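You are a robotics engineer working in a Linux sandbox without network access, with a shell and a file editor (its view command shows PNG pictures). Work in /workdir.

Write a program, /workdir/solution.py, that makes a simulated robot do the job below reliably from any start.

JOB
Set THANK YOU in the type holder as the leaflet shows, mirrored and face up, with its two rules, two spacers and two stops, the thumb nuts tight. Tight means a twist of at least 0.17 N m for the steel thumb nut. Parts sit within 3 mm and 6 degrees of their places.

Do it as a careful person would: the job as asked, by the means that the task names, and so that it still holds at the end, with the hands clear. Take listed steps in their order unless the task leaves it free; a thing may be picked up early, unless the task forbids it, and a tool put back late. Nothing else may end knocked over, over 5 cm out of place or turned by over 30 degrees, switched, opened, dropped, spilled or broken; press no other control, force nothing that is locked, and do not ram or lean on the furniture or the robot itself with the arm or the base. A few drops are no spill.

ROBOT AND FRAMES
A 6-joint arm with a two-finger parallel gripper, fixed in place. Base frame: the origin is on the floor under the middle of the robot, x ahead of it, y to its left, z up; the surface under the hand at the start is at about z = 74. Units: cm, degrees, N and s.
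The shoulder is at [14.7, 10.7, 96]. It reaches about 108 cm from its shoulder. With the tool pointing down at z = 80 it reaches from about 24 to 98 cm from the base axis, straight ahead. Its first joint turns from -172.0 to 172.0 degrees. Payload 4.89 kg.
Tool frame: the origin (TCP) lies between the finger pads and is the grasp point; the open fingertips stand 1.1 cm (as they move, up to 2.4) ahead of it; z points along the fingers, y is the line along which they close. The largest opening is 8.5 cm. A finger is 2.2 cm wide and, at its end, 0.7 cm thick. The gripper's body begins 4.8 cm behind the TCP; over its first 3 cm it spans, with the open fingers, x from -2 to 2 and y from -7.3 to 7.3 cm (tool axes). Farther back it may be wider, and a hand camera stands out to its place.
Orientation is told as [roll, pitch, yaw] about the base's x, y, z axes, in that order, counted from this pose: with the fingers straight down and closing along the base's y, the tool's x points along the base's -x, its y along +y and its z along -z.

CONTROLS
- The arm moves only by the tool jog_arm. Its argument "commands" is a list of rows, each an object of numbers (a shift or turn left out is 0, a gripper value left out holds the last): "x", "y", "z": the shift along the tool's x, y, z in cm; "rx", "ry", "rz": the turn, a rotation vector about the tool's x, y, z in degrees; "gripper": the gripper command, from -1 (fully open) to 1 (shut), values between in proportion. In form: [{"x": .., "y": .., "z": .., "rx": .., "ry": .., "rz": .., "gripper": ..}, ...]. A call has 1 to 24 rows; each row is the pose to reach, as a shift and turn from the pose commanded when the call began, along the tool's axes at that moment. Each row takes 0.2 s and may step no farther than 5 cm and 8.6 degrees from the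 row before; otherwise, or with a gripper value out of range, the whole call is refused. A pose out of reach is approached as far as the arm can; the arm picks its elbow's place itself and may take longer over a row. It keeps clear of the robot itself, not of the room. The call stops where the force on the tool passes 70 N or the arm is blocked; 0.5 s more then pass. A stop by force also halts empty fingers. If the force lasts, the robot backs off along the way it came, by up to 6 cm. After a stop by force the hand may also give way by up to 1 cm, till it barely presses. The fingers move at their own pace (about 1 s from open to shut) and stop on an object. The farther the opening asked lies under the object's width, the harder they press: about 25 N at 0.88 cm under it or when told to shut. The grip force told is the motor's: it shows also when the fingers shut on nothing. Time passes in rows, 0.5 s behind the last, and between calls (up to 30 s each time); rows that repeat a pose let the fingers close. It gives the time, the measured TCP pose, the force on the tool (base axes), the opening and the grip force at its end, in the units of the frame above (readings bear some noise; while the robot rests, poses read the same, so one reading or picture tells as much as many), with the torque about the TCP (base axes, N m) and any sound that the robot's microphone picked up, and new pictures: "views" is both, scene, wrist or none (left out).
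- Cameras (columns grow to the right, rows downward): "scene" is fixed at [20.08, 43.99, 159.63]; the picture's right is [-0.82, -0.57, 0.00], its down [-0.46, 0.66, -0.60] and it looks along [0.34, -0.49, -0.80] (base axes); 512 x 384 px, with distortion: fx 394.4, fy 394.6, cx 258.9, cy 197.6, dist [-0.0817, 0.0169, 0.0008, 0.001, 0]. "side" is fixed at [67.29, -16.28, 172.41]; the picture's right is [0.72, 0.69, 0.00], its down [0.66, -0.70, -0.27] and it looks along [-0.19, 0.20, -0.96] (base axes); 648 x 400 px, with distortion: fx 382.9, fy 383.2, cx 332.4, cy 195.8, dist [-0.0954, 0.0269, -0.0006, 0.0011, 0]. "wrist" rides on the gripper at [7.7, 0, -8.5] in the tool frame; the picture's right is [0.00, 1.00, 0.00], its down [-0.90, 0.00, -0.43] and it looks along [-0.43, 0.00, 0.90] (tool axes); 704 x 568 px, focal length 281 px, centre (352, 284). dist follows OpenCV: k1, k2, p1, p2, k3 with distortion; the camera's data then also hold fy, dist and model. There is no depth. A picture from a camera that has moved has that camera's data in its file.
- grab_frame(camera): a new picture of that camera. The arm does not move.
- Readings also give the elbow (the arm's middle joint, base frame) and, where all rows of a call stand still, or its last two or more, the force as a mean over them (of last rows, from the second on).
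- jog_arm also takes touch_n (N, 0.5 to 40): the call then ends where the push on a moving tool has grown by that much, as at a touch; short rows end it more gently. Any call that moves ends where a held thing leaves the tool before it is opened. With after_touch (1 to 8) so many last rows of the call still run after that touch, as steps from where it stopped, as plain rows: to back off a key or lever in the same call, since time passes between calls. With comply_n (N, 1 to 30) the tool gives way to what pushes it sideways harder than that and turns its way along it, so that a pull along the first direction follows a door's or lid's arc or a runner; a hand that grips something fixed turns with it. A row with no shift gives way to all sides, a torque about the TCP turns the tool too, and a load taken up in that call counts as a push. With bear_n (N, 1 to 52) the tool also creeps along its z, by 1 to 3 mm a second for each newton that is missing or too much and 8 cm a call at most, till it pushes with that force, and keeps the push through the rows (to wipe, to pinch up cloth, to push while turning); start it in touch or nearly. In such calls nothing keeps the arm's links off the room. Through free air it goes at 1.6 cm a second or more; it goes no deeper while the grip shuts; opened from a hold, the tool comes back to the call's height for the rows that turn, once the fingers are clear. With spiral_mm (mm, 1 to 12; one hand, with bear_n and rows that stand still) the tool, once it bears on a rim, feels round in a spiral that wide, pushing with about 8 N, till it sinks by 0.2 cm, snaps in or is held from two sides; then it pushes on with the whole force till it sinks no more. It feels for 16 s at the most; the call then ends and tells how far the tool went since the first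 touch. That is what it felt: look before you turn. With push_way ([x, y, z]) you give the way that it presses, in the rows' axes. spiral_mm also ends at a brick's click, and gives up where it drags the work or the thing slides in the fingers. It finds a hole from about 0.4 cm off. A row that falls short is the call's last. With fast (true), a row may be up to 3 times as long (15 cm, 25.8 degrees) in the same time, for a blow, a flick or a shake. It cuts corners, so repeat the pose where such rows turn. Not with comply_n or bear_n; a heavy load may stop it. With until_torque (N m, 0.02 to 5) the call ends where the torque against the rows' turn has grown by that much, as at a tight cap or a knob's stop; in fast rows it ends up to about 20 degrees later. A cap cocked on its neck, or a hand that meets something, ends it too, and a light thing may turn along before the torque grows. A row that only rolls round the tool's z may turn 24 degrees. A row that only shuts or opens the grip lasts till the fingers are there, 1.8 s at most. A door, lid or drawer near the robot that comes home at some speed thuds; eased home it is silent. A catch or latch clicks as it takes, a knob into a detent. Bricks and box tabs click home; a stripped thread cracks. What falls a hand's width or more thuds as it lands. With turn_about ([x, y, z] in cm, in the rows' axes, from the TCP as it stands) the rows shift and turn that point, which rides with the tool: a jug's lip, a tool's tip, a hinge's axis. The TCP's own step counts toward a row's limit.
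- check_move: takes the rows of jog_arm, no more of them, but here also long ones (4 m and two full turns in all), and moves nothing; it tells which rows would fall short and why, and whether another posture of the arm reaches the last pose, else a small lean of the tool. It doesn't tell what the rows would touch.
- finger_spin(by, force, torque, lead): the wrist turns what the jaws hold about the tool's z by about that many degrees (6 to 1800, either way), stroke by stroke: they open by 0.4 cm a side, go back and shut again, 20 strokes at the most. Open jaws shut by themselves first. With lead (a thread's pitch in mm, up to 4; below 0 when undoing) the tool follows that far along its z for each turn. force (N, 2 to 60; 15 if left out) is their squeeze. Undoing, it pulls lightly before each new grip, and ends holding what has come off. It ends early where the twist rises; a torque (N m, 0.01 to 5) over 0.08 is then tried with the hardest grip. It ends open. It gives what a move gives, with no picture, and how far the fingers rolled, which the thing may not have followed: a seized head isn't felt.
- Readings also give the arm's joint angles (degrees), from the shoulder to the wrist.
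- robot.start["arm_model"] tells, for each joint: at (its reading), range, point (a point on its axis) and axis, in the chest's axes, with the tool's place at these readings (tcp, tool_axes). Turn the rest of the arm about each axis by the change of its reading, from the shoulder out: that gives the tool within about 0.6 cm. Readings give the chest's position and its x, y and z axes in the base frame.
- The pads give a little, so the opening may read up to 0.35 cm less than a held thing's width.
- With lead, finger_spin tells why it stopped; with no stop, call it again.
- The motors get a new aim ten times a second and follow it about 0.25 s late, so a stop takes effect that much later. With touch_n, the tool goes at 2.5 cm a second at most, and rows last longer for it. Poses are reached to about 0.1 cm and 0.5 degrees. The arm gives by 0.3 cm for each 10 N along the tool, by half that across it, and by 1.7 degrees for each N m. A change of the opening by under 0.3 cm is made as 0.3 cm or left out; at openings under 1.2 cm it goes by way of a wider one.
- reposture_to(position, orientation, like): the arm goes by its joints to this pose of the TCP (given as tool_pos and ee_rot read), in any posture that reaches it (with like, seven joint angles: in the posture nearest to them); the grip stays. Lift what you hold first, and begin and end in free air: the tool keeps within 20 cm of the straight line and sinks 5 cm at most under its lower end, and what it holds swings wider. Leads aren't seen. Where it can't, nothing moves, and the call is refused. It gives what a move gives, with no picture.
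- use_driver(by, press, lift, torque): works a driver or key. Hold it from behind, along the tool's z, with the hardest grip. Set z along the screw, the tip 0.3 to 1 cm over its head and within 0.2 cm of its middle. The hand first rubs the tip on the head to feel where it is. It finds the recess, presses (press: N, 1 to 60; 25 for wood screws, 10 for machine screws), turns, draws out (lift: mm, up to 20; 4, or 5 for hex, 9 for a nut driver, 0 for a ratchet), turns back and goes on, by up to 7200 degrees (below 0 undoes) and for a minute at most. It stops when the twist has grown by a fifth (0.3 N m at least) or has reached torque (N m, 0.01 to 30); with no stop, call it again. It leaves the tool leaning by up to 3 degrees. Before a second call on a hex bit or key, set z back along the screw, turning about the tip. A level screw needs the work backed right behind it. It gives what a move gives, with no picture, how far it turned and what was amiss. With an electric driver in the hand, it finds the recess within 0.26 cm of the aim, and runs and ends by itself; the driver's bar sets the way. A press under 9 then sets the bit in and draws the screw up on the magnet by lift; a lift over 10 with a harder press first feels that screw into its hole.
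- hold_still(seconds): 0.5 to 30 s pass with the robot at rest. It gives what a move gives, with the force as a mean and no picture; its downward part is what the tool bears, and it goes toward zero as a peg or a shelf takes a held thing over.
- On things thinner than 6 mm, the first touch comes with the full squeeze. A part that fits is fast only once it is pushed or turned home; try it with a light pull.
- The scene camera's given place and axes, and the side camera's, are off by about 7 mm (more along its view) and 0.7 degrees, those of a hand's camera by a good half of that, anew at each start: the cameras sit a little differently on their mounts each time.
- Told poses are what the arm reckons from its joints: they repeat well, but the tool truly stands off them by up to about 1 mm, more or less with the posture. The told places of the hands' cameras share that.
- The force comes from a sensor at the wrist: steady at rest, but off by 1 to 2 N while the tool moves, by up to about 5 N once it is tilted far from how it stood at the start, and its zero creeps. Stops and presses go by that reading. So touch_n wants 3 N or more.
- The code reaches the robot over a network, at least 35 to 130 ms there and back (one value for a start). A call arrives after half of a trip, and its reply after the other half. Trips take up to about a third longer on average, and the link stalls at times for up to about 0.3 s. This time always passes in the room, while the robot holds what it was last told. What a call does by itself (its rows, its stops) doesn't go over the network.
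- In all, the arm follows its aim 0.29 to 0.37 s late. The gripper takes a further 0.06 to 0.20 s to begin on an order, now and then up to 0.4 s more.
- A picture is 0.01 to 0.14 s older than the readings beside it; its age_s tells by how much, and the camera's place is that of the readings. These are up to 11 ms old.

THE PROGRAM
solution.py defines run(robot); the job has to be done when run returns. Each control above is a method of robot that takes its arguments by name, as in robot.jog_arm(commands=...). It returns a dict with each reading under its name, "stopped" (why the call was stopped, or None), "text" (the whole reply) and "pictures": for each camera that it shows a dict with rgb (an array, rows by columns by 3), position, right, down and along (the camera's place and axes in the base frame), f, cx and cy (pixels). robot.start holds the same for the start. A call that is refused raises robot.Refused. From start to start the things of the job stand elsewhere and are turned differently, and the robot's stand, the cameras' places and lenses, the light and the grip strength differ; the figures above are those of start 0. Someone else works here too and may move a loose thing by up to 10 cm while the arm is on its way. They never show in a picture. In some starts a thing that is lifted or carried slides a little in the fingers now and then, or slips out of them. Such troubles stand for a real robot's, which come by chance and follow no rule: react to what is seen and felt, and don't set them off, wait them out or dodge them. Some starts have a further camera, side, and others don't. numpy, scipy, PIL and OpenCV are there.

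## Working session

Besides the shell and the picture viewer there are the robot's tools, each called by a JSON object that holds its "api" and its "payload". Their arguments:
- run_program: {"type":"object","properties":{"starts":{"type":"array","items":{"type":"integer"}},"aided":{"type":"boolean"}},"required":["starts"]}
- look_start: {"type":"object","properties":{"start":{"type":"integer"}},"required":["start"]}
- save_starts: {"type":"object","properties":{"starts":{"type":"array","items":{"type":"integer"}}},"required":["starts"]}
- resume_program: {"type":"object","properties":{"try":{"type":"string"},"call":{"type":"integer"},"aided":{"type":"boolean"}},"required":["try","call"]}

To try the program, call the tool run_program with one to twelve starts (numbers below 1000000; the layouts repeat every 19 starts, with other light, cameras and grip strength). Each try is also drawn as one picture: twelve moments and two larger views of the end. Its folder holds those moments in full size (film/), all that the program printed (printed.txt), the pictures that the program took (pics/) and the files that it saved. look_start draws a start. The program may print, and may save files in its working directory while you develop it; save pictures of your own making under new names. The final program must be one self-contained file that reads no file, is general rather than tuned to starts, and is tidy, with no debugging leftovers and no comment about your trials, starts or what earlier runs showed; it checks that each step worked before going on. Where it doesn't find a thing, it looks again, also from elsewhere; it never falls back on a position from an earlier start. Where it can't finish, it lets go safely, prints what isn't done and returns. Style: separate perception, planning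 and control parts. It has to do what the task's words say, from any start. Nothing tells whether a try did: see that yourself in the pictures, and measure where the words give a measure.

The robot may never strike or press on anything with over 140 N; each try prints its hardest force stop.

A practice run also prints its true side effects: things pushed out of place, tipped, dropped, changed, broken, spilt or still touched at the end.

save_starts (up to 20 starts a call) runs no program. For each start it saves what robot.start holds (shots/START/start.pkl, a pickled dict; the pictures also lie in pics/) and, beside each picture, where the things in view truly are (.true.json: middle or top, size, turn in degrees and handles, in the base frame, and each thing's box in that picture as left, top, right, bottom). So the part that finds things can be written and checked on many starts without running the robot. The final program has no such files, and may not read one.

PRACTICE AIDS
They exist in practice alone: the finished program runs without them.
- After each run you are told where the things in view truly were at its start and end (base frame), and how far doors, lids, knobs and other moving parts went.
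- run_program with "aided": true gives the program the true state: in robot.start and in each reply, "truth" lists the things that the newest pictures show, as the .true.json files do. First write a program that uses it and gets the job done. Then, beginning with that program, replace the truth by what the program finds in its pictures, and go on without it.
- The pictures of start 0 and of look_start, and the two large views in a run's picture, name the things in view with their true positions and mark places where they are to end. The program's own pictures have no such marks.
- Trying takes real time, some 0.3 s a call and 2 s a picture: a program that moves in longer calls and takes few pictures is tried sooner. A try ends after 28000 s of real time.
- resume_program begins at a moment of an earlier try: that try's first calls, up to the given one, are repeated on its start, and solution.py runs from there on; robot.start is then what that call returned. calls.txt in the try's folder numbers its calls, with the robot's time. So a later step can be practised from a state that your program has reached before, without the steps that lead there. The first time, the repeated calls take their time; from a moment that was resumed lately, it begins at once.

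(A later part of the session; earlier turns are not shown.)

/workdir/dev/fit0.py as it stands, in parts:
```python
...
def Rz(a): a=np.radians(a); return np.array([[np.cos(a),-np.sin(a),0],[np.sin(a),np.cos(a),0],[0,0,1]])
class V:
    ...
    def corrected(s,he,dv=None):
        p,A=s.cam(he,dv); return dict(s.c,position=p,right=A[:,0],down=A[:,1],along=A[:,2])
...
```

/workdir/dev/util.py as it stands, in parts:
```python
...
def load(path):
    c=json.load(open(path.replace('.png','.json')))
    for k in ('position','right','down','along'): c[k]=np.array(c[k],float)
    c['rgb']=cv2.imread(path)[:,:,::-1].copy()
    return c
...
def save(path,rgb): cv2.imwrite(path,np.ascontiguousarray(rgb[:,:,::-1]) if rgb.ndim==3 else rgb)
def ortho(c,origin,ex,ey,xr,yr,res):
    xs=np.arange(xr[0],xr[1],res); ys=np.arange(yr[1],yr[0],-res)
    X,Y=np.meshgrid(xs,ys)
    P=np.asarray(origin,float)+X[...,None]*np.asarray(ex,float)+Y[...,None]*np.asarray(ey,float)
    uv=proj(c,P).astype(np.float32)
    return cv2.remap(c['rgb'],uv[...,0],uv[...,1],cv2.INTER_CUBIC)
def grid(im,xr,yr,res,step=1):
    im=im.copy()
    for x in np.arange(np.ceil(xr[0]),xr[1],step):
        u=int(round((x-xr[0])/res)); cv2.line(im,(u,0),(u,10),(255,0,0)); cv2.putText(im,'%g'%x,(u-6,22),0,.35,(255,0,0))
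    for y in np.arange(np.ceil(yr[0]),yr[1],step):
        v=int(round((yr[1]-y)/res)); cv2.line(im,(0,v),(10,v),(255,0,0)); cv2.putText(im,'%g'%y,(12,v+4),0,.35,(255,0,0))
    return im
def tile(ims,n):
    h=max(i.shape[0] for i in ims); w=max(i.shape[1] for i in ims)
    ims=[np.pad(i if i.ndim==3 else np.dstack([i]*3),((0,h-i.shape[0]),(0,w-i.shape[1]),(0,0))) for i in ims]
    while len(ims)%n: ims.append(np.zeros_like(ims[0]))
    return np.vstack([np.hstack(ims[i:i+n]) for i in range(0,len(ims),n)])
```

View /workdir/pics/t.png

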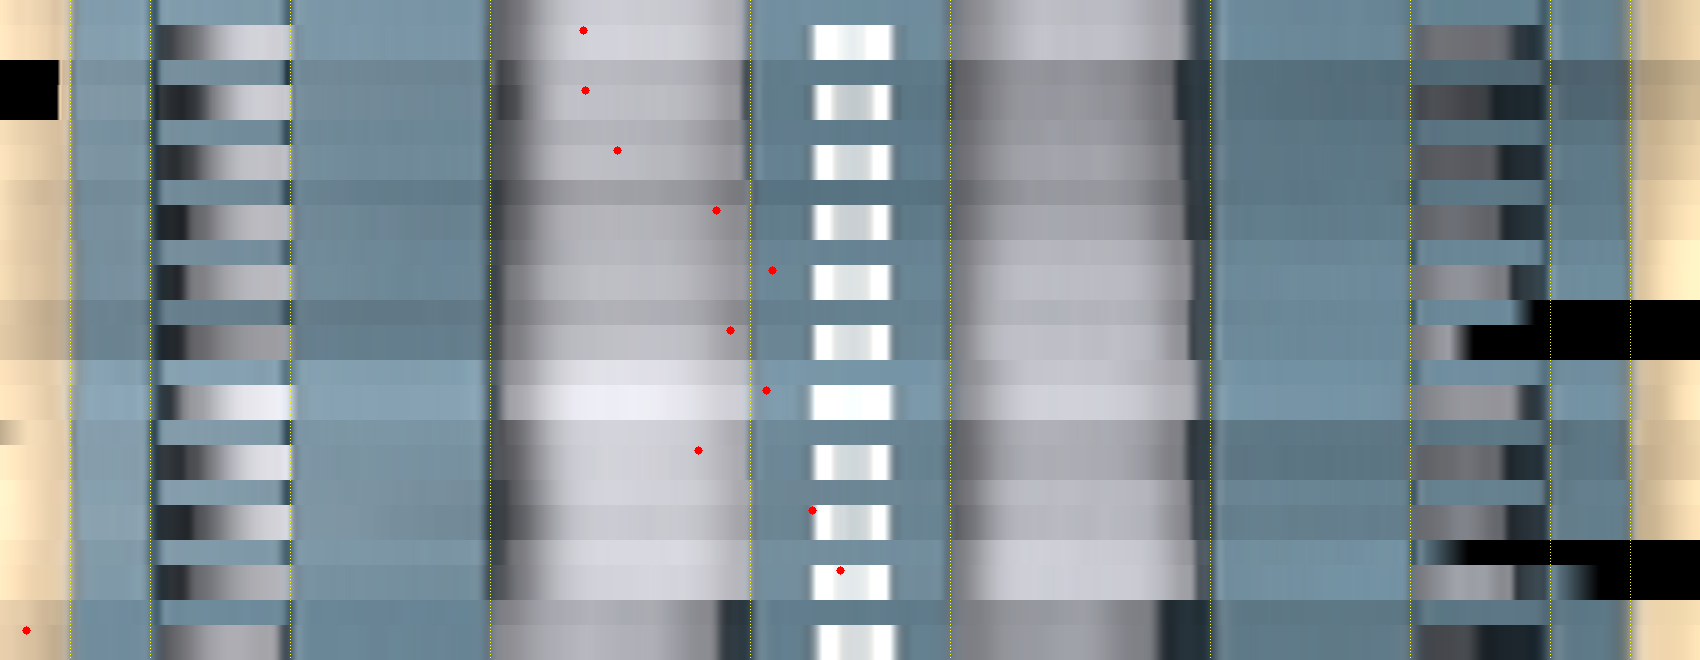

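```bash
cd /workdir && cat > dev/parts0.py <<'EOF'
from fit0 import *
L=pickle.load(open('runs/004_start0/log.pkl','rb'))
he,ps,g,dv=pickle.load(open('dev/cal0.pkl','rb'))
C=[V(l['pic']).corrected(he) for l in L]
items={'U':((43.5,3.8),122,(19,20)),'A':((45.2,28.8),22,(21,22)),'N':((51.6,17.8),153,(23,24)),'Y':((56.4,14.6),115,(23,24)),'T':((61.2,32),-98,(25,26)),'O':((70.7,29.1),130,(27,28)),'K':((69,12.9),96,(29,30)),'H':((73.8,14.1),-139,(29,30))}
out=[]
for k,(p,yaw,vs) in items.items():
    R=Rz(yaw); best=[]
    vs=list(vs)+[0,10]
    for z in np.arange(75.4,76.8,.02):
        ims=[ortho(C[i],[*p,z],R[:,0],R[:,1],(-.9,.9),(-1.1,1.1),.03)[...,0].astype(float) for i in vs]
        best.append((np.corrcoef(ims[0].ravel(),ims[1].ravel())[0,1],np.corrcoef(ims[0].ravel(),ims[2].ravel())[0,1],z))
    print(k,max(best),max(best,key=lambda b:b[1]))
    z=max(best)[2]
    out.append(grid(ortho(C[vs[0]],[*p,z],R[:,0],R[:,1],(-1.6,1.6),(-1.6,1.6),.008),(-1.6,1.6),(-1.6,1.6),.008,.5))
save('pics/t.png',tile(out,4))
EOF
python3 dev/parts0.py
```

```text
U (np.float64(0.9714317875969888), np.float64(nan), np.float64(75.9199999999999)) (np.float64(0.8339435901898082), np.float64(nan), np.float64(75.4))
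A (np.float64(0.9695406366602811), np.float64(nan), np.float64(75.8999999999999)) (np.float64(0.8462435117157512), np.float64(nan), np.float64(75.4))
N (np.float64(0.9670491088590468), np.float64(0.4065486772695067), np.float64(75.99999999999989)) (np.float64(0.9661819721497412), np.float64(0.4110284013574163), np.float64(75.97999999999989))
Y (np.float64(0.984761792272809), np.float64(0.9345561621485908), np.float64(75.9199999999999)) (np.float64(0.9843898988213252), np.float64(0.9493265627225719), np.float64(75.9399999999999))
T (np.float64(0.9927687061867548), np.float64(nan), np.float64(75.9399999999999)) (np.float64(0.800870198685754), np.float64(nan), np.float64(75.4))
O (np.float64(0.9947071694023086), np.float64(0.8216720833311201), np.float64(75.87999999999991)) (np.float64(0.9932234189336454), np.float64(0.867823971529981), np.float64(75.9199999999999))
K (np.float64(0.9767692642625293), np.float64(0.7598532999524137), np.float64(76.07999999999987)) (np.float64(0.9614463053661325), np.float64(0.9269680737439434), np.float64(75.9399999999999))
H (np.float64(0.9736450716404588), np.float64(0.8935952783094004), np.float64(75.9399999999999)) (np.float64(0.9736224669087744), np.float64(0.8960706358124273), np.float64(75.9199999999999))
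numpy/lib/_function_base_impl.py:3065: RuntimeWarning: invalid value encountered in divide
  c /= stddev[:, None]
numpy/lib/_function_base_impl.py:3066: RuntimeWarning: invalid value encountered in divide
  c /= stddev[None, :]
```

View /workdir/pics/t.png

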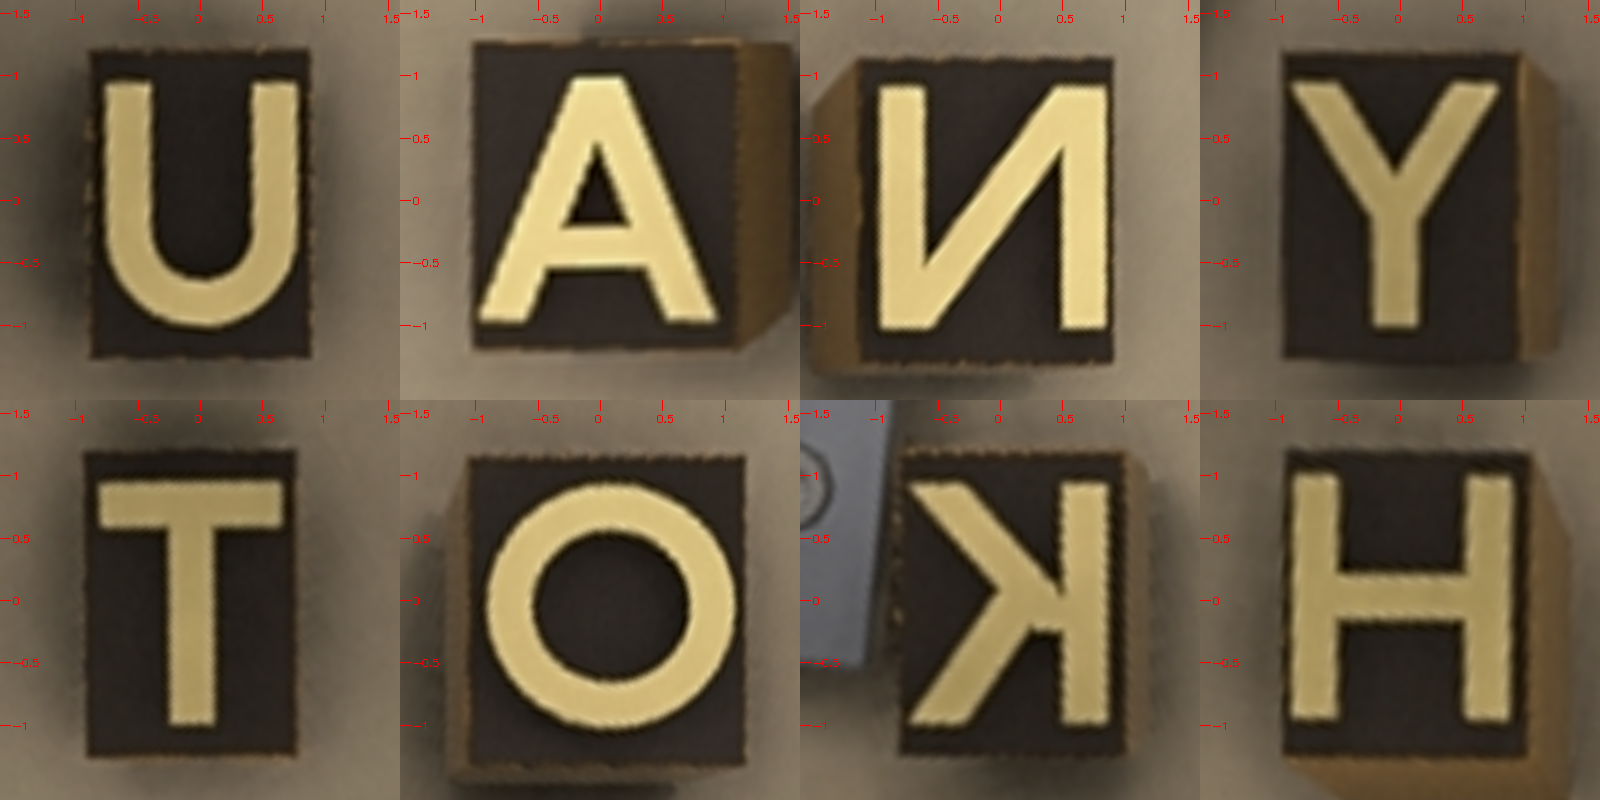

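```bash
cd /workdir && cat > dev/parts1.py <<'EOF'
from fit0 import *
L=pickle.load(open('runs/004_start0/log.pkl','rb'))
he,ps,g,dv=pickle.load(open('dev/cal0.pkl','rb'))
C=[V(l['pic']).corrected(he) for l in L]
for c in C: c['position']=c['position']+[0,0,.40]
def show(i,p,yaw,z,xr,yr,res,gain=1):
    R=Rz(yaw); im=ortho(C[i],[*p,z],R[:,0],R[:,1],xr,yr,res)
    return grid(np.clip(im*float(gain),0,255).astype(np.uint8),xr,yr,res,.5)
A=[show(i,(61.6,-12.4),-118,z,(-3.6,3.6),(-1.8,1.8),.012,2) for z in (75,75.95) for i in (11,12,1)]
Rm=Rz(ps[2]); o=np.array([ps[0],ps[1]])
B=[show(i,o+Rm[:2,:2]@[-15,-2.3],ps[2],z,(-3.6,3.6),(-1.8,1.8),.012,1.5) for z in (74.5,76.7) for i in (1,3,29)]
save('pics/t.png',tile(A+B,3))
save('pics/t2.png',tile([L[i]['pic']['rgb'] for i in (37,31,32,34,35,36)],3))
EOF
python3 dev/parts1.py
```

```text
(no output)
```

View /workdir/pics/t.png

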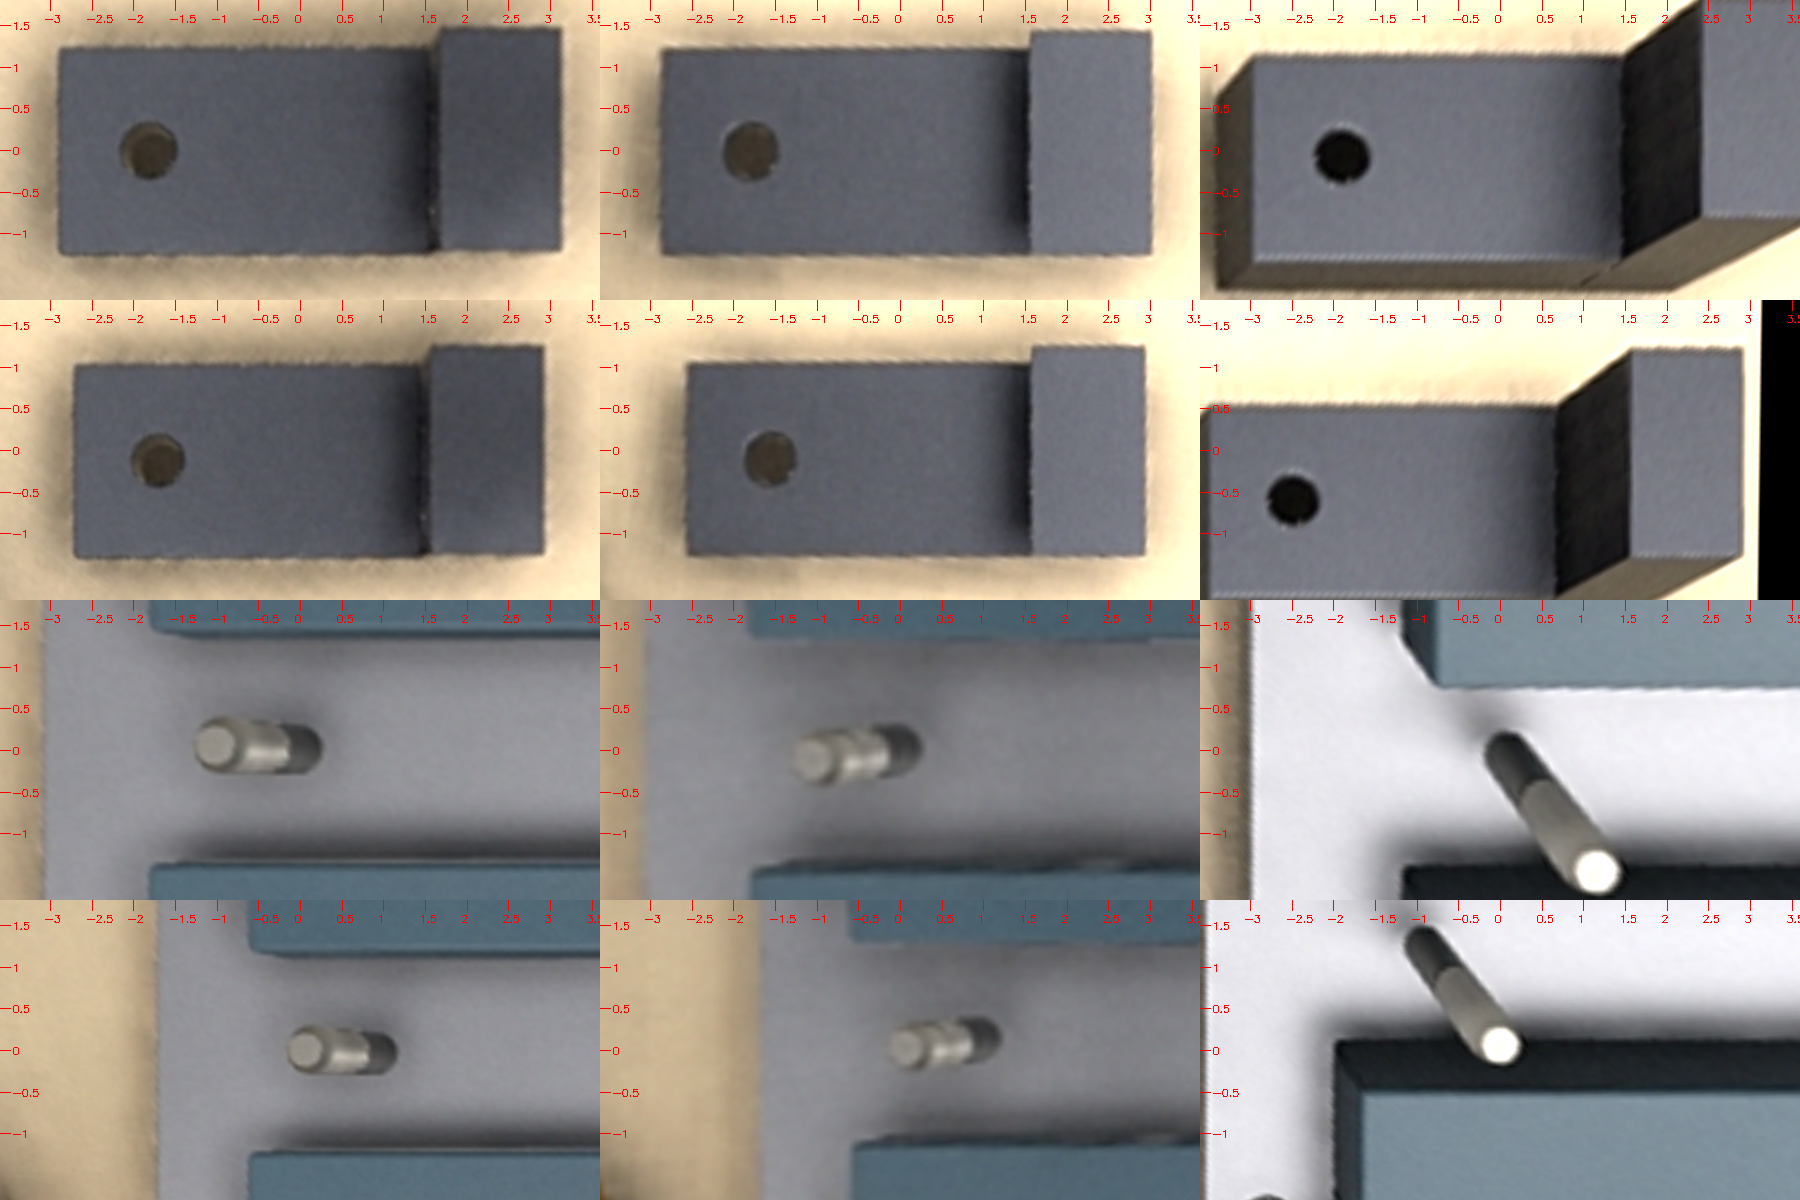

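View /workdir/pics/t2.png

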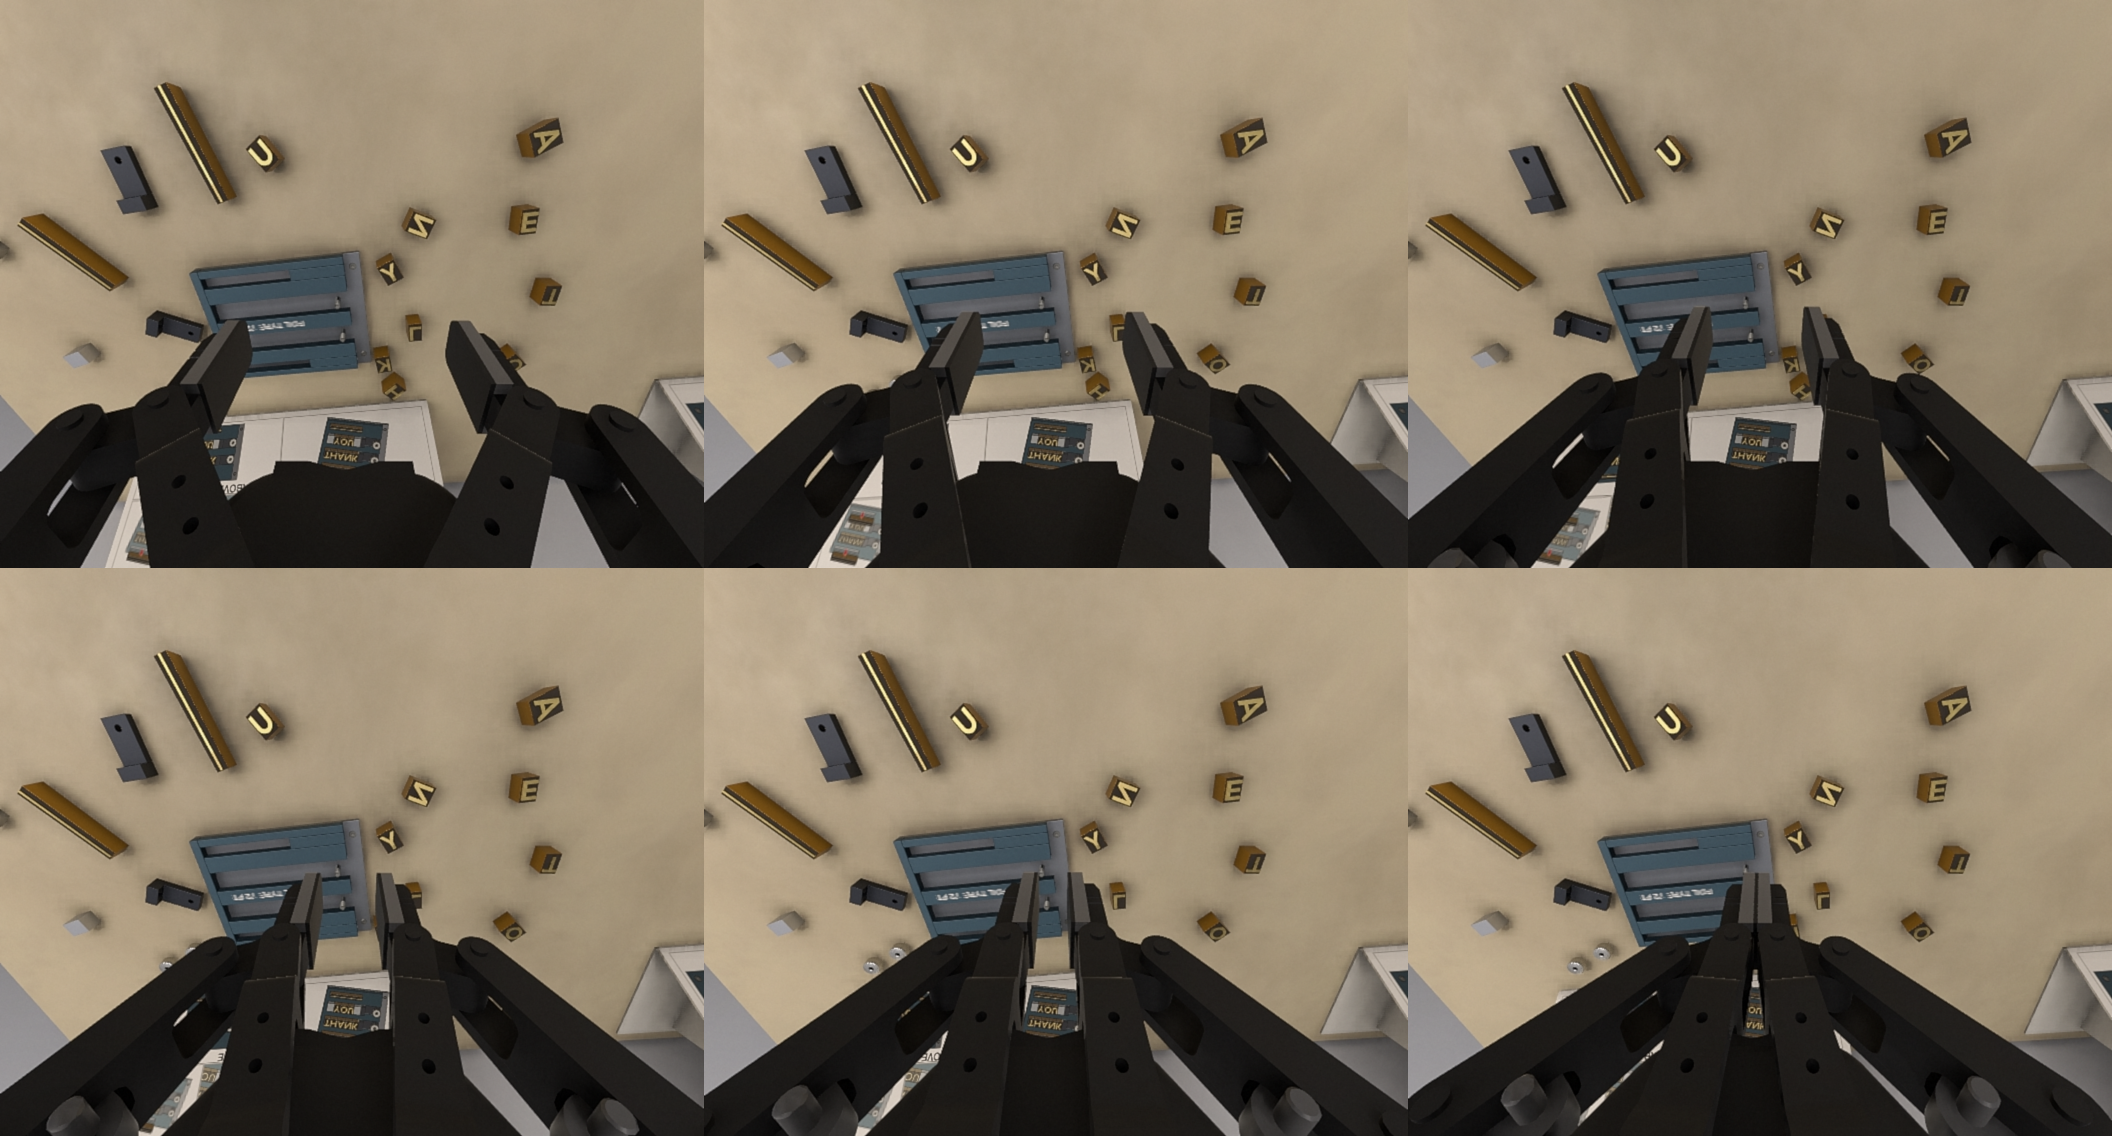

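```bash
mkdir -p /workdir/src && cd /workdir && cat > src/a_geometry.py <<'EOF'
"""Set THANK YOU in the foil type holder, in the order that its leaflet shows.

Lengths are in cm, angles in degrees, forces in N. A frame is a 4 x 4 matrix. The frame
of a part has its origin in the middle of its underside and z up. The hand frame lies at
the TCP: x points away from the wrist camera, y is the line of closing, z points up the arm.
"""
import math
from dataclasses import dataclass, field

import cv2
import numpy as np
from scipy import ndimage
from scipy.spatial.transform import Rotation


# ======================================================================================
# Geometry
# ======================================================================================

def frame(x=0.0, y=0.0, z=0.0, roll=0.0, pitch=0.0, yaw=0.0):
    """The frame at a place, turned about the fixed x, y and z axes in that order."""
    a, b, c = math.radians(roll), math.radians(pitch), math.radians(yaw)
    sa, ca, sb, cb, sc, cc = (math.sin(a), math.cos(a), math.sin(b), math.cos(b),
                              math.sin(c), math.cos(c))
    return np.array([[cc * cb, cc * sb * sa - sc * ca, cc * sb * ca + sc * sa, x],
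                     [sc * cb, sc * sb * sa + cc * ca, sc * sb * ca - cc * sa, y],
                     [-sb, cb * sa, cb * ca, z],
                     [0.0, 0.0, 0.0, 1.0]])


def coordinates(T):
    """x, y, z, roll, pitch, yaw of a frame: the inverse of frame()."""
    turn = (math.atan2(T[2, 1], T[2, 2]), -math.asin(np.clip(T[2, 0], -1, 1)),
            math.atan2(T[1, 0], T[0, 0]))
    return np.r_[T[:3, 3], np.degrees(turn)]


def inverse(T):
    out = np.eye(4)
    out[:3, :3] = T[:3, :3].T
    out[:3, 3] = -T[:3, :3].T @ T[:3, 3]
    return out


def apply(T, points):
    return np.asarray(points, float) @ T[:3, :3].T + T[:3, 3]


def yaw_of(T):
    return math.degrees(math.atan2(T[1, 0], T[0, 0]))


def wrap(angle, period=360.0):
    return (angle + period / 2) % period - period / 2


def distance(A, B):
    """How far apart two frames are, seen from above."""
    return float(np.linalg.norm(A[:2, 3] - B[:2, 3]))


def corners(box):
    """The corners of a box (x0, x1, y0, y1, z0, z1)."""
    return np.array([(x, y, z) for x in box[0:2] for y in box[2:4] for z in box[4:6]], float)


def centred_box(length, width, top, bottom=0.0):
    return (-length / 2, length / 2, -width / 2, width / 2, bottom, top)


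def mirrored_boxes(box):
    x0, x1, y0, y1, z0, z1 = box
    return [box, (x0, x1, -y1, -y0, z0, z1)]


def arc(x, y, radius, start=0.0, end=360.0, steps=24):
    angles = np.radians(np.linspace(start, end, steps + 1))
    return [(x + radius * math.cos(a), y + radius * math.sin(a)) for a in angles]


def box_distance(points, box):
    """The signed distance of points from a box, below 0 inside it."""
    beyond = np.maximum(np.array(box[::2]) - points, points - np.array(box[1::2]))
    return np.linalg.norm(np.maximum(beyond, 0), axis=-1) + np.minimum(beyond.max(-1), 0)


EOF
cat > src/b_models.py <<'EOF'
# ======================================================================================
# Models of the things and of the hand
# ======================================================================================

class Shape:
    """A rigid thing: the boxes that it fills and points along the edges that it shows."""

    def __init__(self, boxes, spacing=0.15):
        self.boxes = list(boxes)
        self.spacing = spacing
        self.points = np.zeros((0, 3))
        self.tangents = np.zeros((0, 3))
        self.lighter = np.zeros((0, 3))
        self.edge = np.zeros(0, int)

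    def line(self, start, end, lighter=(0, 0, 0), margin=0.1):
        """Add a straight edge; `lighter` points to its lighter side, where that is known."""
        start, end = np.array(start, float), np.array(end, float)
        length = np.linalg.norm(end - start)
        count = max(1, round((length - 2 * margin) / self.spacing))
        along = margin + (np.arange(count) + 0.5) / count * (length - 2 * margin)
        tangent = (end - start) / length
        self._add(start + along[:, None] * tangent, tangent, lighter)
        return self

    def circle(self, x, y, z, radius, inside=0):
        """Add a level circle that is lighter (1) or darker (-1) inside, or either (0)."""
        angles = np.linspace(0, 2 * np.pi, max(16, int(6 * radius / self.spacing)), False)
        out = np.c_[np.cos(angles), np.sin(angles), 0 * angles]
        self._add((x, y, z) + radius * out, np.cross((0, 0, 1), out), -inside * out)
        return self

    def outline(self, polygon, z, inside=0):
        """Add a level polygon, given with its inside on the left."""
        for a, b in zip(polygon, polygon[1:] + polygon[:1]):
            length = math.dist(a, b)
            if length > 0.05:
                left = np.array([a[1] - b[1], b[0] - a[0], 0]) / length
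                self.line((*a, z), (*b, z), inside * left, 0.08 if length > 0.3 else 0)
        return self

    def top(self, box, inside=0):
        x0, x1, y0, y1, _, z = box
        return self.outline([(x0, y0), (x1, y0), (x1, y1), (x0, y1)], z, inside)

    def sides(self, box):
        """Add the upright and the lower edges of a box."""
        x0, x1, y0, y1, z0, z1 = box
        plan = [(x0, y0), (x1, y0), (x1, y1), (x0, y1)]
        for corner in plan:
            self.line((*corner, z0), (*corner, z1))
        return self.outline(plan, z0)

    def _add(self, points, tangents, lighter):
        number = self.edge[-1] + 1 if len(self.edge) else 0
        self.points = np.r_[self.points, points]
        self.tangents = np.r_[self.tangents, np.broadcast_to(tangents, points.shape)]
        self.lighter = np.r_[self.lighter, np.broadcast_to(lighter, points.shape)]
        self.edge = np.r_[self.edge, np.full(len(points), number)]

    def visible_from(self, eye):
        ray = eye - self.points
        ray[np.abs(ray) < 1e-9] = 1e-9
        seen = np.ones(len(ray), bool)
        for box in self.boxes:
            near = (np.array(box[::2]) + 0.01 - self.points) / ray
            far = (np.array(box[1::2]) - 0.01 - self.points) / ray
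            enter, leave = np.minimum(near, far).max(1), np.maximum(near, far).min(1)
            seen &= (enter >= leave) | (leave <= 0)
        return seen


# The holder's frame lies on the table, under the middle of the end wall's inner face.
# x runs along the channels toward that wall and y from the second line to the first.
FLOOR_Z, RAIL_Z, STUD_Z = 0.5, 1.5, 2.8
PLATE_X, RAIL_X, SLOT_X, STUD_X, WALL_X = -18.0, -16.25, -10.15, -14.95, 0.97
CHANNEL_Y, SLOT_Y, EDGE_Y = (1.0, 3.62), (5.6, 6.98), 7.8
LINE_Y, RULE_Y = np.mean(CHANNEL_Y), np.mean(SLOT_Y)
HOLDER_MIDDLE = frame((PLATE_X + WALL_X) / 2)


def holder_shape():
    (c0, c1), (s0, s1) = CHANNEL_Y, SLOT_Y
    boxes = [(PLATE_X, WALL_X, -EDGE_Y, EDGE_Y, 0, FLOOR_Z),
             (0, WALL_X, -EDGE_Y, EDGE_Y, 0, RAIL_Z), (RAIL_X, WALL_X, -c0, c0, 0, RAIL_Z)]
    for box in ((RAIL_X, WALL_X, c1, s0, 0, RAIL_Z), (RAIL_X, WALL_X, s1, EDGE_Y, 0, RAIL_Z),
                (RAIL_X, SLOT_X, c1, EDGE_Y, 0, RAIL_Z),
                (STUD_X - 0.3, STUD_X + 0.3, LINE_Y - 0.3, LINE_Y + 0.3, 0, STUD_Z)):
        boxes += mirrored_boxes(box)
    shape = Shape(boxes, spacing=0.3)
    across = [(WALL_X, -EDGE_Y, EDGE_Y, RAIL_Z), (PLATE_X, -EDGE_Y, EDGE_Y, FLOOR_Z),
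              (RAIL_X, -c0, c0, RAIL_Z)]
    for side in (1, -1):
        for x0, x1, y, z in ((RAIL_X, 0, c0, RAIL_Z), (RAIL_X, 0, c1, RAIL_Z),
                             (RAIL_X, 0, c0, FLOOR_Z), (RAIL_X, 0, c1, FLOOR_Z),
                             (SLOT_X, 0, s0, RAIL_Z), (SLOT_X, 0, s1, RAIL_Z),
                             (SLOT_X, 0, s0, FLOOR_Z), (SLOT_X, 0, s1, FLOOR_Z),
                             (RAIL_X, WALL_X, EDGE_Y, RAIL_Z), (PLATE_X, WALL_X, EDGE_Y, 0)):
            shape.line((x0, side * y, z), (x1, side * y, z), margin=0.2)
        across += [(x, side * y0, side * y1, z) for x, y0, y1, z in (
            (RAIL_X, c1, EDGE_Y, RAIL_Z), (SLOT_X, s0, s1, RAIL_Z), (0, c0, c1, RAIL_Z),
            (0, c0, c1, FLOOR_Z), (0, s0, s1, RAIL_Z))]
    for x, y0, y1, z in across:
        shape.line((x, y0, z), (x, y1, z), margin=0.2)
    return shape


HOLDER = holder_shape()


def symmetric(right_half):
    return right_half + [(-x, y) for x, y in right_half[::-1]]


def stem(x0, x1):
    return [(x0, -CAP), (x1, -CAP), (x1, CAP), (x0, CAP)]


CAP = 0.98
GLYPHS = {  # the outlines of the mirrored faces, with the bright metal on their left
    "T": [symmetric([(.185, -CAP), (.185, .61), (.735, .61), (.735, CAP)])],
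    "H": [symmetric([(.52, -.19), (.52, -CAP), (.89, -CAP), (.89, CAP), (.52, CAP), (.52, .19)])],
    "A": [symmetric([(.39, -.555), (.565, -CAP), (.97, -CAP), (.2, CAP)]),
          [(-.27, -.225), (0, .46), (.27, -.225)]],
    "N": [[(-.915, -CAP), (-.46, -CAP), (.545, .46), (.545, -CAP), (.915, -CAP), (.915, CAP),
           (.47, CAP), (-.545, -.46), (-.545, CAP), (-.915, CAP)]],
    "K": [[(-.81, -CAP), (-.345, -CAP), (.185, -.215), (.435, -.225), (.435, -CAP), (.81, -CAP),
           (.81, CAP), (.435, CAP), (.435, .05), (-.355, CAP), (-.81, CAP), (-.07, .09)]],
    "Y": [[(-.185, -CAP), (.185, -CAP), (.185, -.11), (.85, CAP), (.45, CAP), (0, .235),
           (-.45, CAP), (-.85, CAP), (-.185, -.11)]],
    "O": [arc(0, 0, 1.0, steps=32), arc(0, 0, .625, steps=24)[::-1]],
    "U": [arc(0, -.2, .78, 180, 360, 14) + [(.78, CAP), (.405, CAP)]
          + arc(0, -.2, .405, 360, 180, 8) + [(-.405, CAP), (-.78, CAP)]],
    "E": [[(-.63, -CAP), (.63, -CAP), (.63, CAP), (-.63, CAP), (-.63, .61), (.26, .61),
           (.26, .185), (-.52, .185), (-.52, -.185), (.26, -.185), (.26, -.61), (-.63, -.61)]],
    "L": [[(-.6, -CAP), (.6, -CAP), (.6, CAP), (.23, CAP), (.23, -.61), (-.6, -.61)]],
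}
EOF
cat > src/c_vision.py <<'EOF'
# ======================================================================================
# Perception: pictures and model fitting
# ======================================================================================

class Picture:
    """One picture with its camera. `mount` corrects the camera's told frame."""

    def __init__(self, data, mount=np.eye(4)):
        self.rgb = np.ascontiguousarray(data["rgb"][:, :, :3])
        self.smooth = cv2.GaussianBlur(self.rgb.astype(np.float32), (0, 0), 0.6)
        self.focal = np.array([data["f"], data.get("fy", data["f"])])
        self.centre = np.array([data["cx"], data["cy"]]) - 0.5
        self.distortion = data.get("dist")
        u, _, vt = np.linalg.svd(np.c_[data["right"], data["down"], data["along"]])
        self.told = np.eye(4)
        self.told[:3, :3], self.told[:3, 3] = u @ vt, data["position"]
        self.camera = self.told @ mount
        self.hidden = np.zeros(self.rgb.shape[:2], np.uint8)

    @property
    def eye(self):
        return self.camera[:3, 3]

    def lens(self, points):
        """The pixels of points that are given in the camera's frame."""
        p = points[..., :2] / np.maximum(points[..., 2:], 0.3)
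        if self.distortion is not None:
            k1, k2, p1, p2, k3 = self.distortion
            p = np.clip(p, -1.5, 1.5)
            x, y = p[..., 0], p[..., 1]
            r = x * x + y * y
            gain = 1 + r * (k1 + r * (k2 + r * k3))
            p = np.stack([x * gain + 2 * p1 * x * y + p2 * (r + 2 * x * x),
                          y * gain + 2 * p2 * x * y + p1 * (r + 2 * y * y)], -1)
        return self.centre + self.focal * p

    def project(self, points):
        return self.lens(apply(inverse(self.camera), points))

    def on_level(self, pixels, z):
        """Where the rays of pixels meet the level z (for a lens without distortion)."""
        p = (np.asarray(pixels, float) - self.centre) / self.focal
        rays = np.concatenate([p, np.ones_like(p[..., :1])], -1) @ self.camera[:3, :3].T
        return self.eye + rays * (z - self.eye[2]) / np.minimum(rays[..., 2:], -1e-3)

    def cover(self, things, margin=2):
        """A mask of the pixels that things, as (boxes, frame), take up."""
        mask = np.zeros_like(self.hidden)
        for boxes, T in things:
            for box in boxes:
                pixels = np.clip(self.project(apply(T, corners(box))), -2e4, 2e4)
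                cv2.fillConvexPoly(mask, cv2.convexHull(np.round(pixels).astype(np.int32)), 1)
        return cv2.dilate(mask, np.ones((2 * margin + 1,) * 2, np.uint8))

    def sample(self, image, pixels, outside=0):
        pixels = pixels.astype(np.float32)
        return cv2.remap(image, pixels[..., 0], pixels[..., 1], cv2.INTER_LINEAR,
                         borderValue=(outside,) * 3)

    def plan_pixels(self, T, half_x, half_y, step):
        """The pixels of a grid in the xy plane of a frame; rows grow with y, columns with x."""
        nx, ny = round(half_x / step), round(half_y / step)
        x, y = np.meshgrid(np.arange(-nx, nx + 1) * step, np.arange(-ny, ny + 1) * step)
        return self.project(apply(T, np.stack([x, y, 0 * x], -1)))


@dataclass
class Sighting:
    """A shape in a picture; place(x) is its frame in the camera's frame for the unknowns x."""
    picture: Picture
    shape: Shape
    place: callable
    hidden: np.ndarray = None


@dataclass
class Fit:
    x: np.ndarray
    support: float      # the share of the edge points in view that the pictures confirm
    count: int          # how many edge points were in view


def find_edges(sighting, x, reach):
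    """Match the shape's visible edge points with steps of colour up to `reach` pixels away."""
    picture, shape, T = sighting.picture, sighting.shape, sighting.place(x)
    hidden = picture.hidden if sighting.hidden is None else sighting.hidden
    at = picture.lens(apply(T, shape.points))
    along = picture.lens(apply(T, shape.points + 0.01 * shape.tangents)) - at
    along /= np.linalg.norm(along, axis=1, keepdims=True) + 1e-12
    across = np.c_[-along[:, 1], along[:, 0]]
    inside = ((at > 4) & (at < np.array(hidden.shape[::-1]) - 5)).all(1)
    index = np.flatnonzero(shape.visible_from(inverse(T)[:3, 3]) & inside)
    index = index[hidden[tuple(np.round(at[index, ::-1]).astype(int).T)] == 0]

    apart = at[index][None] - at[index][:, None]
    crowded = ((np.abs(np.einsum("ijk,ik->ij", apart, across[index])) < 2.5)
               & (np.abs(np.einsum("ijk,ik->ij", apart, along[index])) < 4)
               & (np.abs(along[index] @ along[index].T) > 0.97)
               & (np.abs(shape.points[index, 2] - shape.points[index, 2:]) > 0.05))
    index = index[~crowded.any(1)]
    if not len(index):
        return index, np.zeros((0, 2)), np.zeros((0, 2)), np.zeros(0)
    at, along, across = at[index], along[index], across[index]

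    steps = np.arange(-reach - 1, reach + 1.01, 0.5)
    lines = at[:, None] + steps[None, :, None] * across[:, None]
    profile = sum(picture.sample(picture.smooth, lines + k * along[:, None]) for k in (-1, 0, 1)) / 3
    change = profile[:, 2:] - profile[:, :-2]
    strength = np.linalg.norm(change, axis=2) / (profile.mean(axis=(1, 2))[:, None] + 30)
    lighter = picture.lens(apply(T, shape.points[index] + 0.01 * shape.lighter[index])) - at
    sense = np.sign((lighter * across).sum(1)) * shape.lighter[index].any(1)
    strength[change.sum(2) * sense[:, None] < 0] = 0
    before, middle, after = strength[:, :-2], strength[:, 1:-1], strength[:, 2:]
    nearness = np.exp(-0.5 * (steps[2:-2] / (0.6 * reach)) ** 2)
    score = middle * (middle >= before) * (middle > after) * nearness
    best = np.arange(len(index)), score.argmax(1)
    curvature = np.minimum(before[best] - 2 * middle[best] + after[best], -1e-6)
    offset = steps[2:-2][best[1]] + 0.25 * (before[best] - after[best]) / curvature
    weight = np.clip((middle[best] - 0.03) / 0.07, 0, 1) * (score[best] > 0)
    return index, at + np.clip(offset, -reach, reach)[:, None] * across, across, weight


def fit(sightings, guess, spread, reaches=(5, 3, 2, 1.5)):
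    """Adjust the unknowns, known to about `spread`, till the shapes lie on the pictures' edges."""
    guess, spread = np.array(guess, float), np.array(spread, float)
    x = guess.copy()
    for reach in reaches:
        matches = [find_edges(s, x, reach) for s in sightings]
        weight = np.concatenate([m[3] for m in matches])

        def misfit(values):
            return np.concatenate([
                ((s.picture.lens(apply(s.place(values), s.shape.points[index])) - at) * across).sum(1)
                for s, (index, at, across, _) in zip(sightings, matches)])

        error = misfit(x)
        slopes = np.stack([(misfit(x + d) - error) * 1e3 for d in np.eye(len(x)) * 1e-3], 1)
        step = np.zeros(len(x))
        for scale in np.geomspace(reach, max(0.35, reach / 6), 6):
            trust = weight / (1 + ((error + slopes @ step) / scale) ** 2) ** 2
            normal = slopes.T @ (slopes * trust[:, None]) + np.diag(spread ** -2.0)
            step = -np.linalg.solve(normal, slopes.T @ (trust * error) + (x - guess) / spread ** 2)
        x = x + step
    confirmed = (np.abs(misfit(x)) < 0.8) & (weight > 0.2)
    return Fit(x, float(confirmed.mean()) if len(confirmed) else 0.0, len(confirmed))


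def lying(picture, shape, T, hidden=None):
    """The sighting of a shape near the frame T; the unknowns shift and turn it on the level."""
    to_camera = inverse(picture.camera)
    return Sighting(picture, shape, lambda x: to_camera @ slid(T, x), hidden)


def slid(T, x):
    """The frame T, shifted by x[0], x[1] and turned about the vertical by x[2]."""
    return frame(*(T[:3, 3] + (x[0], x[1], 0)), yaw=x[2]) @ frame(*-T[:3, 3]) @ T


def blueness(rgb):
    """How much bluer than red the pixels are, whatever their brightness."""
    rgb = np.asarray(rgb, np.float32) + 6
    return np.log(rgb[..., 2] / rgb[..., 0])


def guess_holder(picture, centre, half, step, table_z):
    """The best match of the holder's plan in a square of the table: (score, frame)."""
    pixels = picture.plan_pixels(frame(*centre, table_z + RAIL_Z), half, half, step)
    known = picture.sample(np.float32(picture.hidden == 0), pixels) > 0.5
    plan = cv2.GaussianBlur(picture.sample(blueness(picture.smooth), pixels), (0, 0), 0.7)
    if known.sum() < 100:
        return 0.0, None
    plan[~known] = np.percentile(plan[known], 20)
    reach = round(14 / step)
    x, y = np.meshgrid(*[np.arange(-reach, reach + 1) * step] * 2)
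    best = 0.0, None
    for yaw in range(0, 360, 5):
        points = apply(HOLDER_MIDDLE @ frame(yaw=-yaw), np.stack([x, y, 0 * x], -1))
        model = np.zeros(x.shape, np.float32)
        for box in HOLDER.boxes:
            inside = box_distance(points + (0, 0, 0.1), box) < 0
            model[inside] = np.maximum(model[inside], 1.0 if box[5] == RAIL_Z else 0.5)
        model = cv2.GaussianBlur(model, (0, 0), 0.9)
        near = np.float32(box_distance(points, HOLDER.boxes[0]) < 2.5)
        model = (model - model[near > 0].mean()) * near
        count = near.sum()
        product = cv2.matchTemplate(plan, model, cv2.TM_CCORR)
        mean = cv2.matchTemplate(plan, near, cv2.TM_CCORR) / count
        variance = cv2.matchTemplate(plan * plan, near, cv2.TM_CCORR) / count - mean ** 2
        score = product / np.sqrt((model ** 2).sum() * count * (np.maximum(variance, 0) + 0.005))
        _, top, _, place = cv2.minMaxLoc(score)
        if top > best[0]:
            middle = centre + (np.array(place) + reach - round(half / step)) * step
            best = top, frame(*middle, table_z, yaw=yaw) @ inverse(HOLDER_MIDDLE)
    return best


EOF
cat src/a_geometry.py src/b_models.py src/c_vision.py > dev/lib.py
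cat > dev/t_holder.py <<'EOF'
import sys,time,pickle; sys.path.insert(0,'/workdir/dev')
from lib import *
for i in range(19):
    s=pickle.load(open(f'shots/{i}/start.pkl','rb')); o=[]
    t=time.time()
    for c in ('scene','side','wrist'):
        p=Picture(s['pictures'][c])
        if c=='wrist': p.hidden[310:]=1
        sc,T=guess_holder(p,np.array([50,0.]),100,0.6,74)
        o.append(f'{c} {sc:.2f} {np.round(coordinates(T@HOLDER_MIDDLE)[[0,1,5]],1)}')
    print(i,*o,round(time.time()-t,1))
EOF
python3 dev/t_holder.py
```

```text
0 scene 0.90 [ 59.    1.8 -90. ] side 0.92 [ 62.    1.8 -90. ] wrist 0.59 [ 60.8   1.8 -90. ] 1.2
1 scene 0.88 [ 61.4   1.2 -90. ] side 0.92 [ 61.4   1.2 -90. ] wrist 0.81 [61.4  1.2 90. ] 1.2
2 scene 0.91 [ 75.2 -25.8 -90. ] side 0.91 [ 76.4 -24.  -90. ] wrist 0.32 [ 60.2 -30.   80. ] 1.2
3 scene 0.90 [ 62.6   8.4 -90. ] side 0.93 [ 61.4   7.2 -90. ] wrist 0.47 [ 39.2 -47.4 -90. ] 1.3
4 scene 0.87 [ 72.8   9.  -85. ] side 0.92 [ 71.6   6.6 -90. ] wrist 0.67 [ 71.   6. -95.] 1.2
5 scene 0.92 [ 66.8   6.6 -90. ] side 0.93 [ 66.8   6.6 -90. ] wrist 0.30 [26.6 18.  90. ] 1.2
6 scene 0.89 [ 73.4  -7.2 -90. ] side 0.91 [ 71.6  -8.4 -90. ] wrist 0.41 [ 64.4  -8.4 -55. ] 1.2
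7 scene 0.91 [ 62.6  -7.2 -90. ] side 0.57 [-20.8  40.2 -70. ] wrist 0.92 [ 62.   -8.4 -90. ] 1.2
8 scene 0.91 [ 69.8  -6.6 -90. ] side 0.59 [ 74.  -16.2 100. ] wrist 0.44 [ 54.8 -58.8   0. ] 1.2
9 scene 0.91 [ 63.8   1.8 -90. ] side 0.92 [ 62.    1.8 -90. ] wrist 0.84 [60.8  1.2 90. ] 1.2
10 scene 0.88 [ 63.8  -0.6 -85. ] side 0.91 [ 63.2   1.2 -90. ] wrist 0.90 [ 62.    1.2 -90. ] 1.2
11 scene 0.90 [ 71.    7.2 -90. ] side 0.92 [ 72.2   6.6 -90. ] wrist 0.53 [ 45.8 -46.2   0. ] 1.3
12 scene 0.87 [ 66.2   8.4 -90. ] side 0.92 [ 68.6   7.2 -90. ] wrist 0.54 [66.2  6.  90. ] 1.3
13 scene 0.91 [ 70.4   6.  -90. ] side 0.92 [ 73.4   8.4 -90. ] wrist 0.51 [ 22.4  72.  -80. ] 1.2
14 scene 0.88 [ 63.2  -8.4 -85. ] side 0.91 [ 66.2  -8.4 -90. ] wrist 0.31 [ 26.6 -11.4  90. ] 1.2
15 scene 0.92 [ 43.4  74.4 -45. ] side 0.93 [ 42.2  72.6 -45. ] wrist 0.92 [ 42.8  73.2 -45. ] 1.3
16 scene 0.91 [ 66.8  10.8 -95. ] side 0.92 [ 66.8  12.  -90. ] wrist 0.42 [18.2  9.  75. ] 1.2
17 scene 0.90 [  65.   -35.4 -135. ] side 0.94 [  65.6  -35.4 -135. ] wrist 0.44 [30.2  2.4 90. ] 1.2
18 scene 0.89 [ 62.    3.6 -90. ] side 0.91 [ 61.4   7.2 -90. ] wrist 0.56 [ 62.6   7.2 -90. ] 1.2
```

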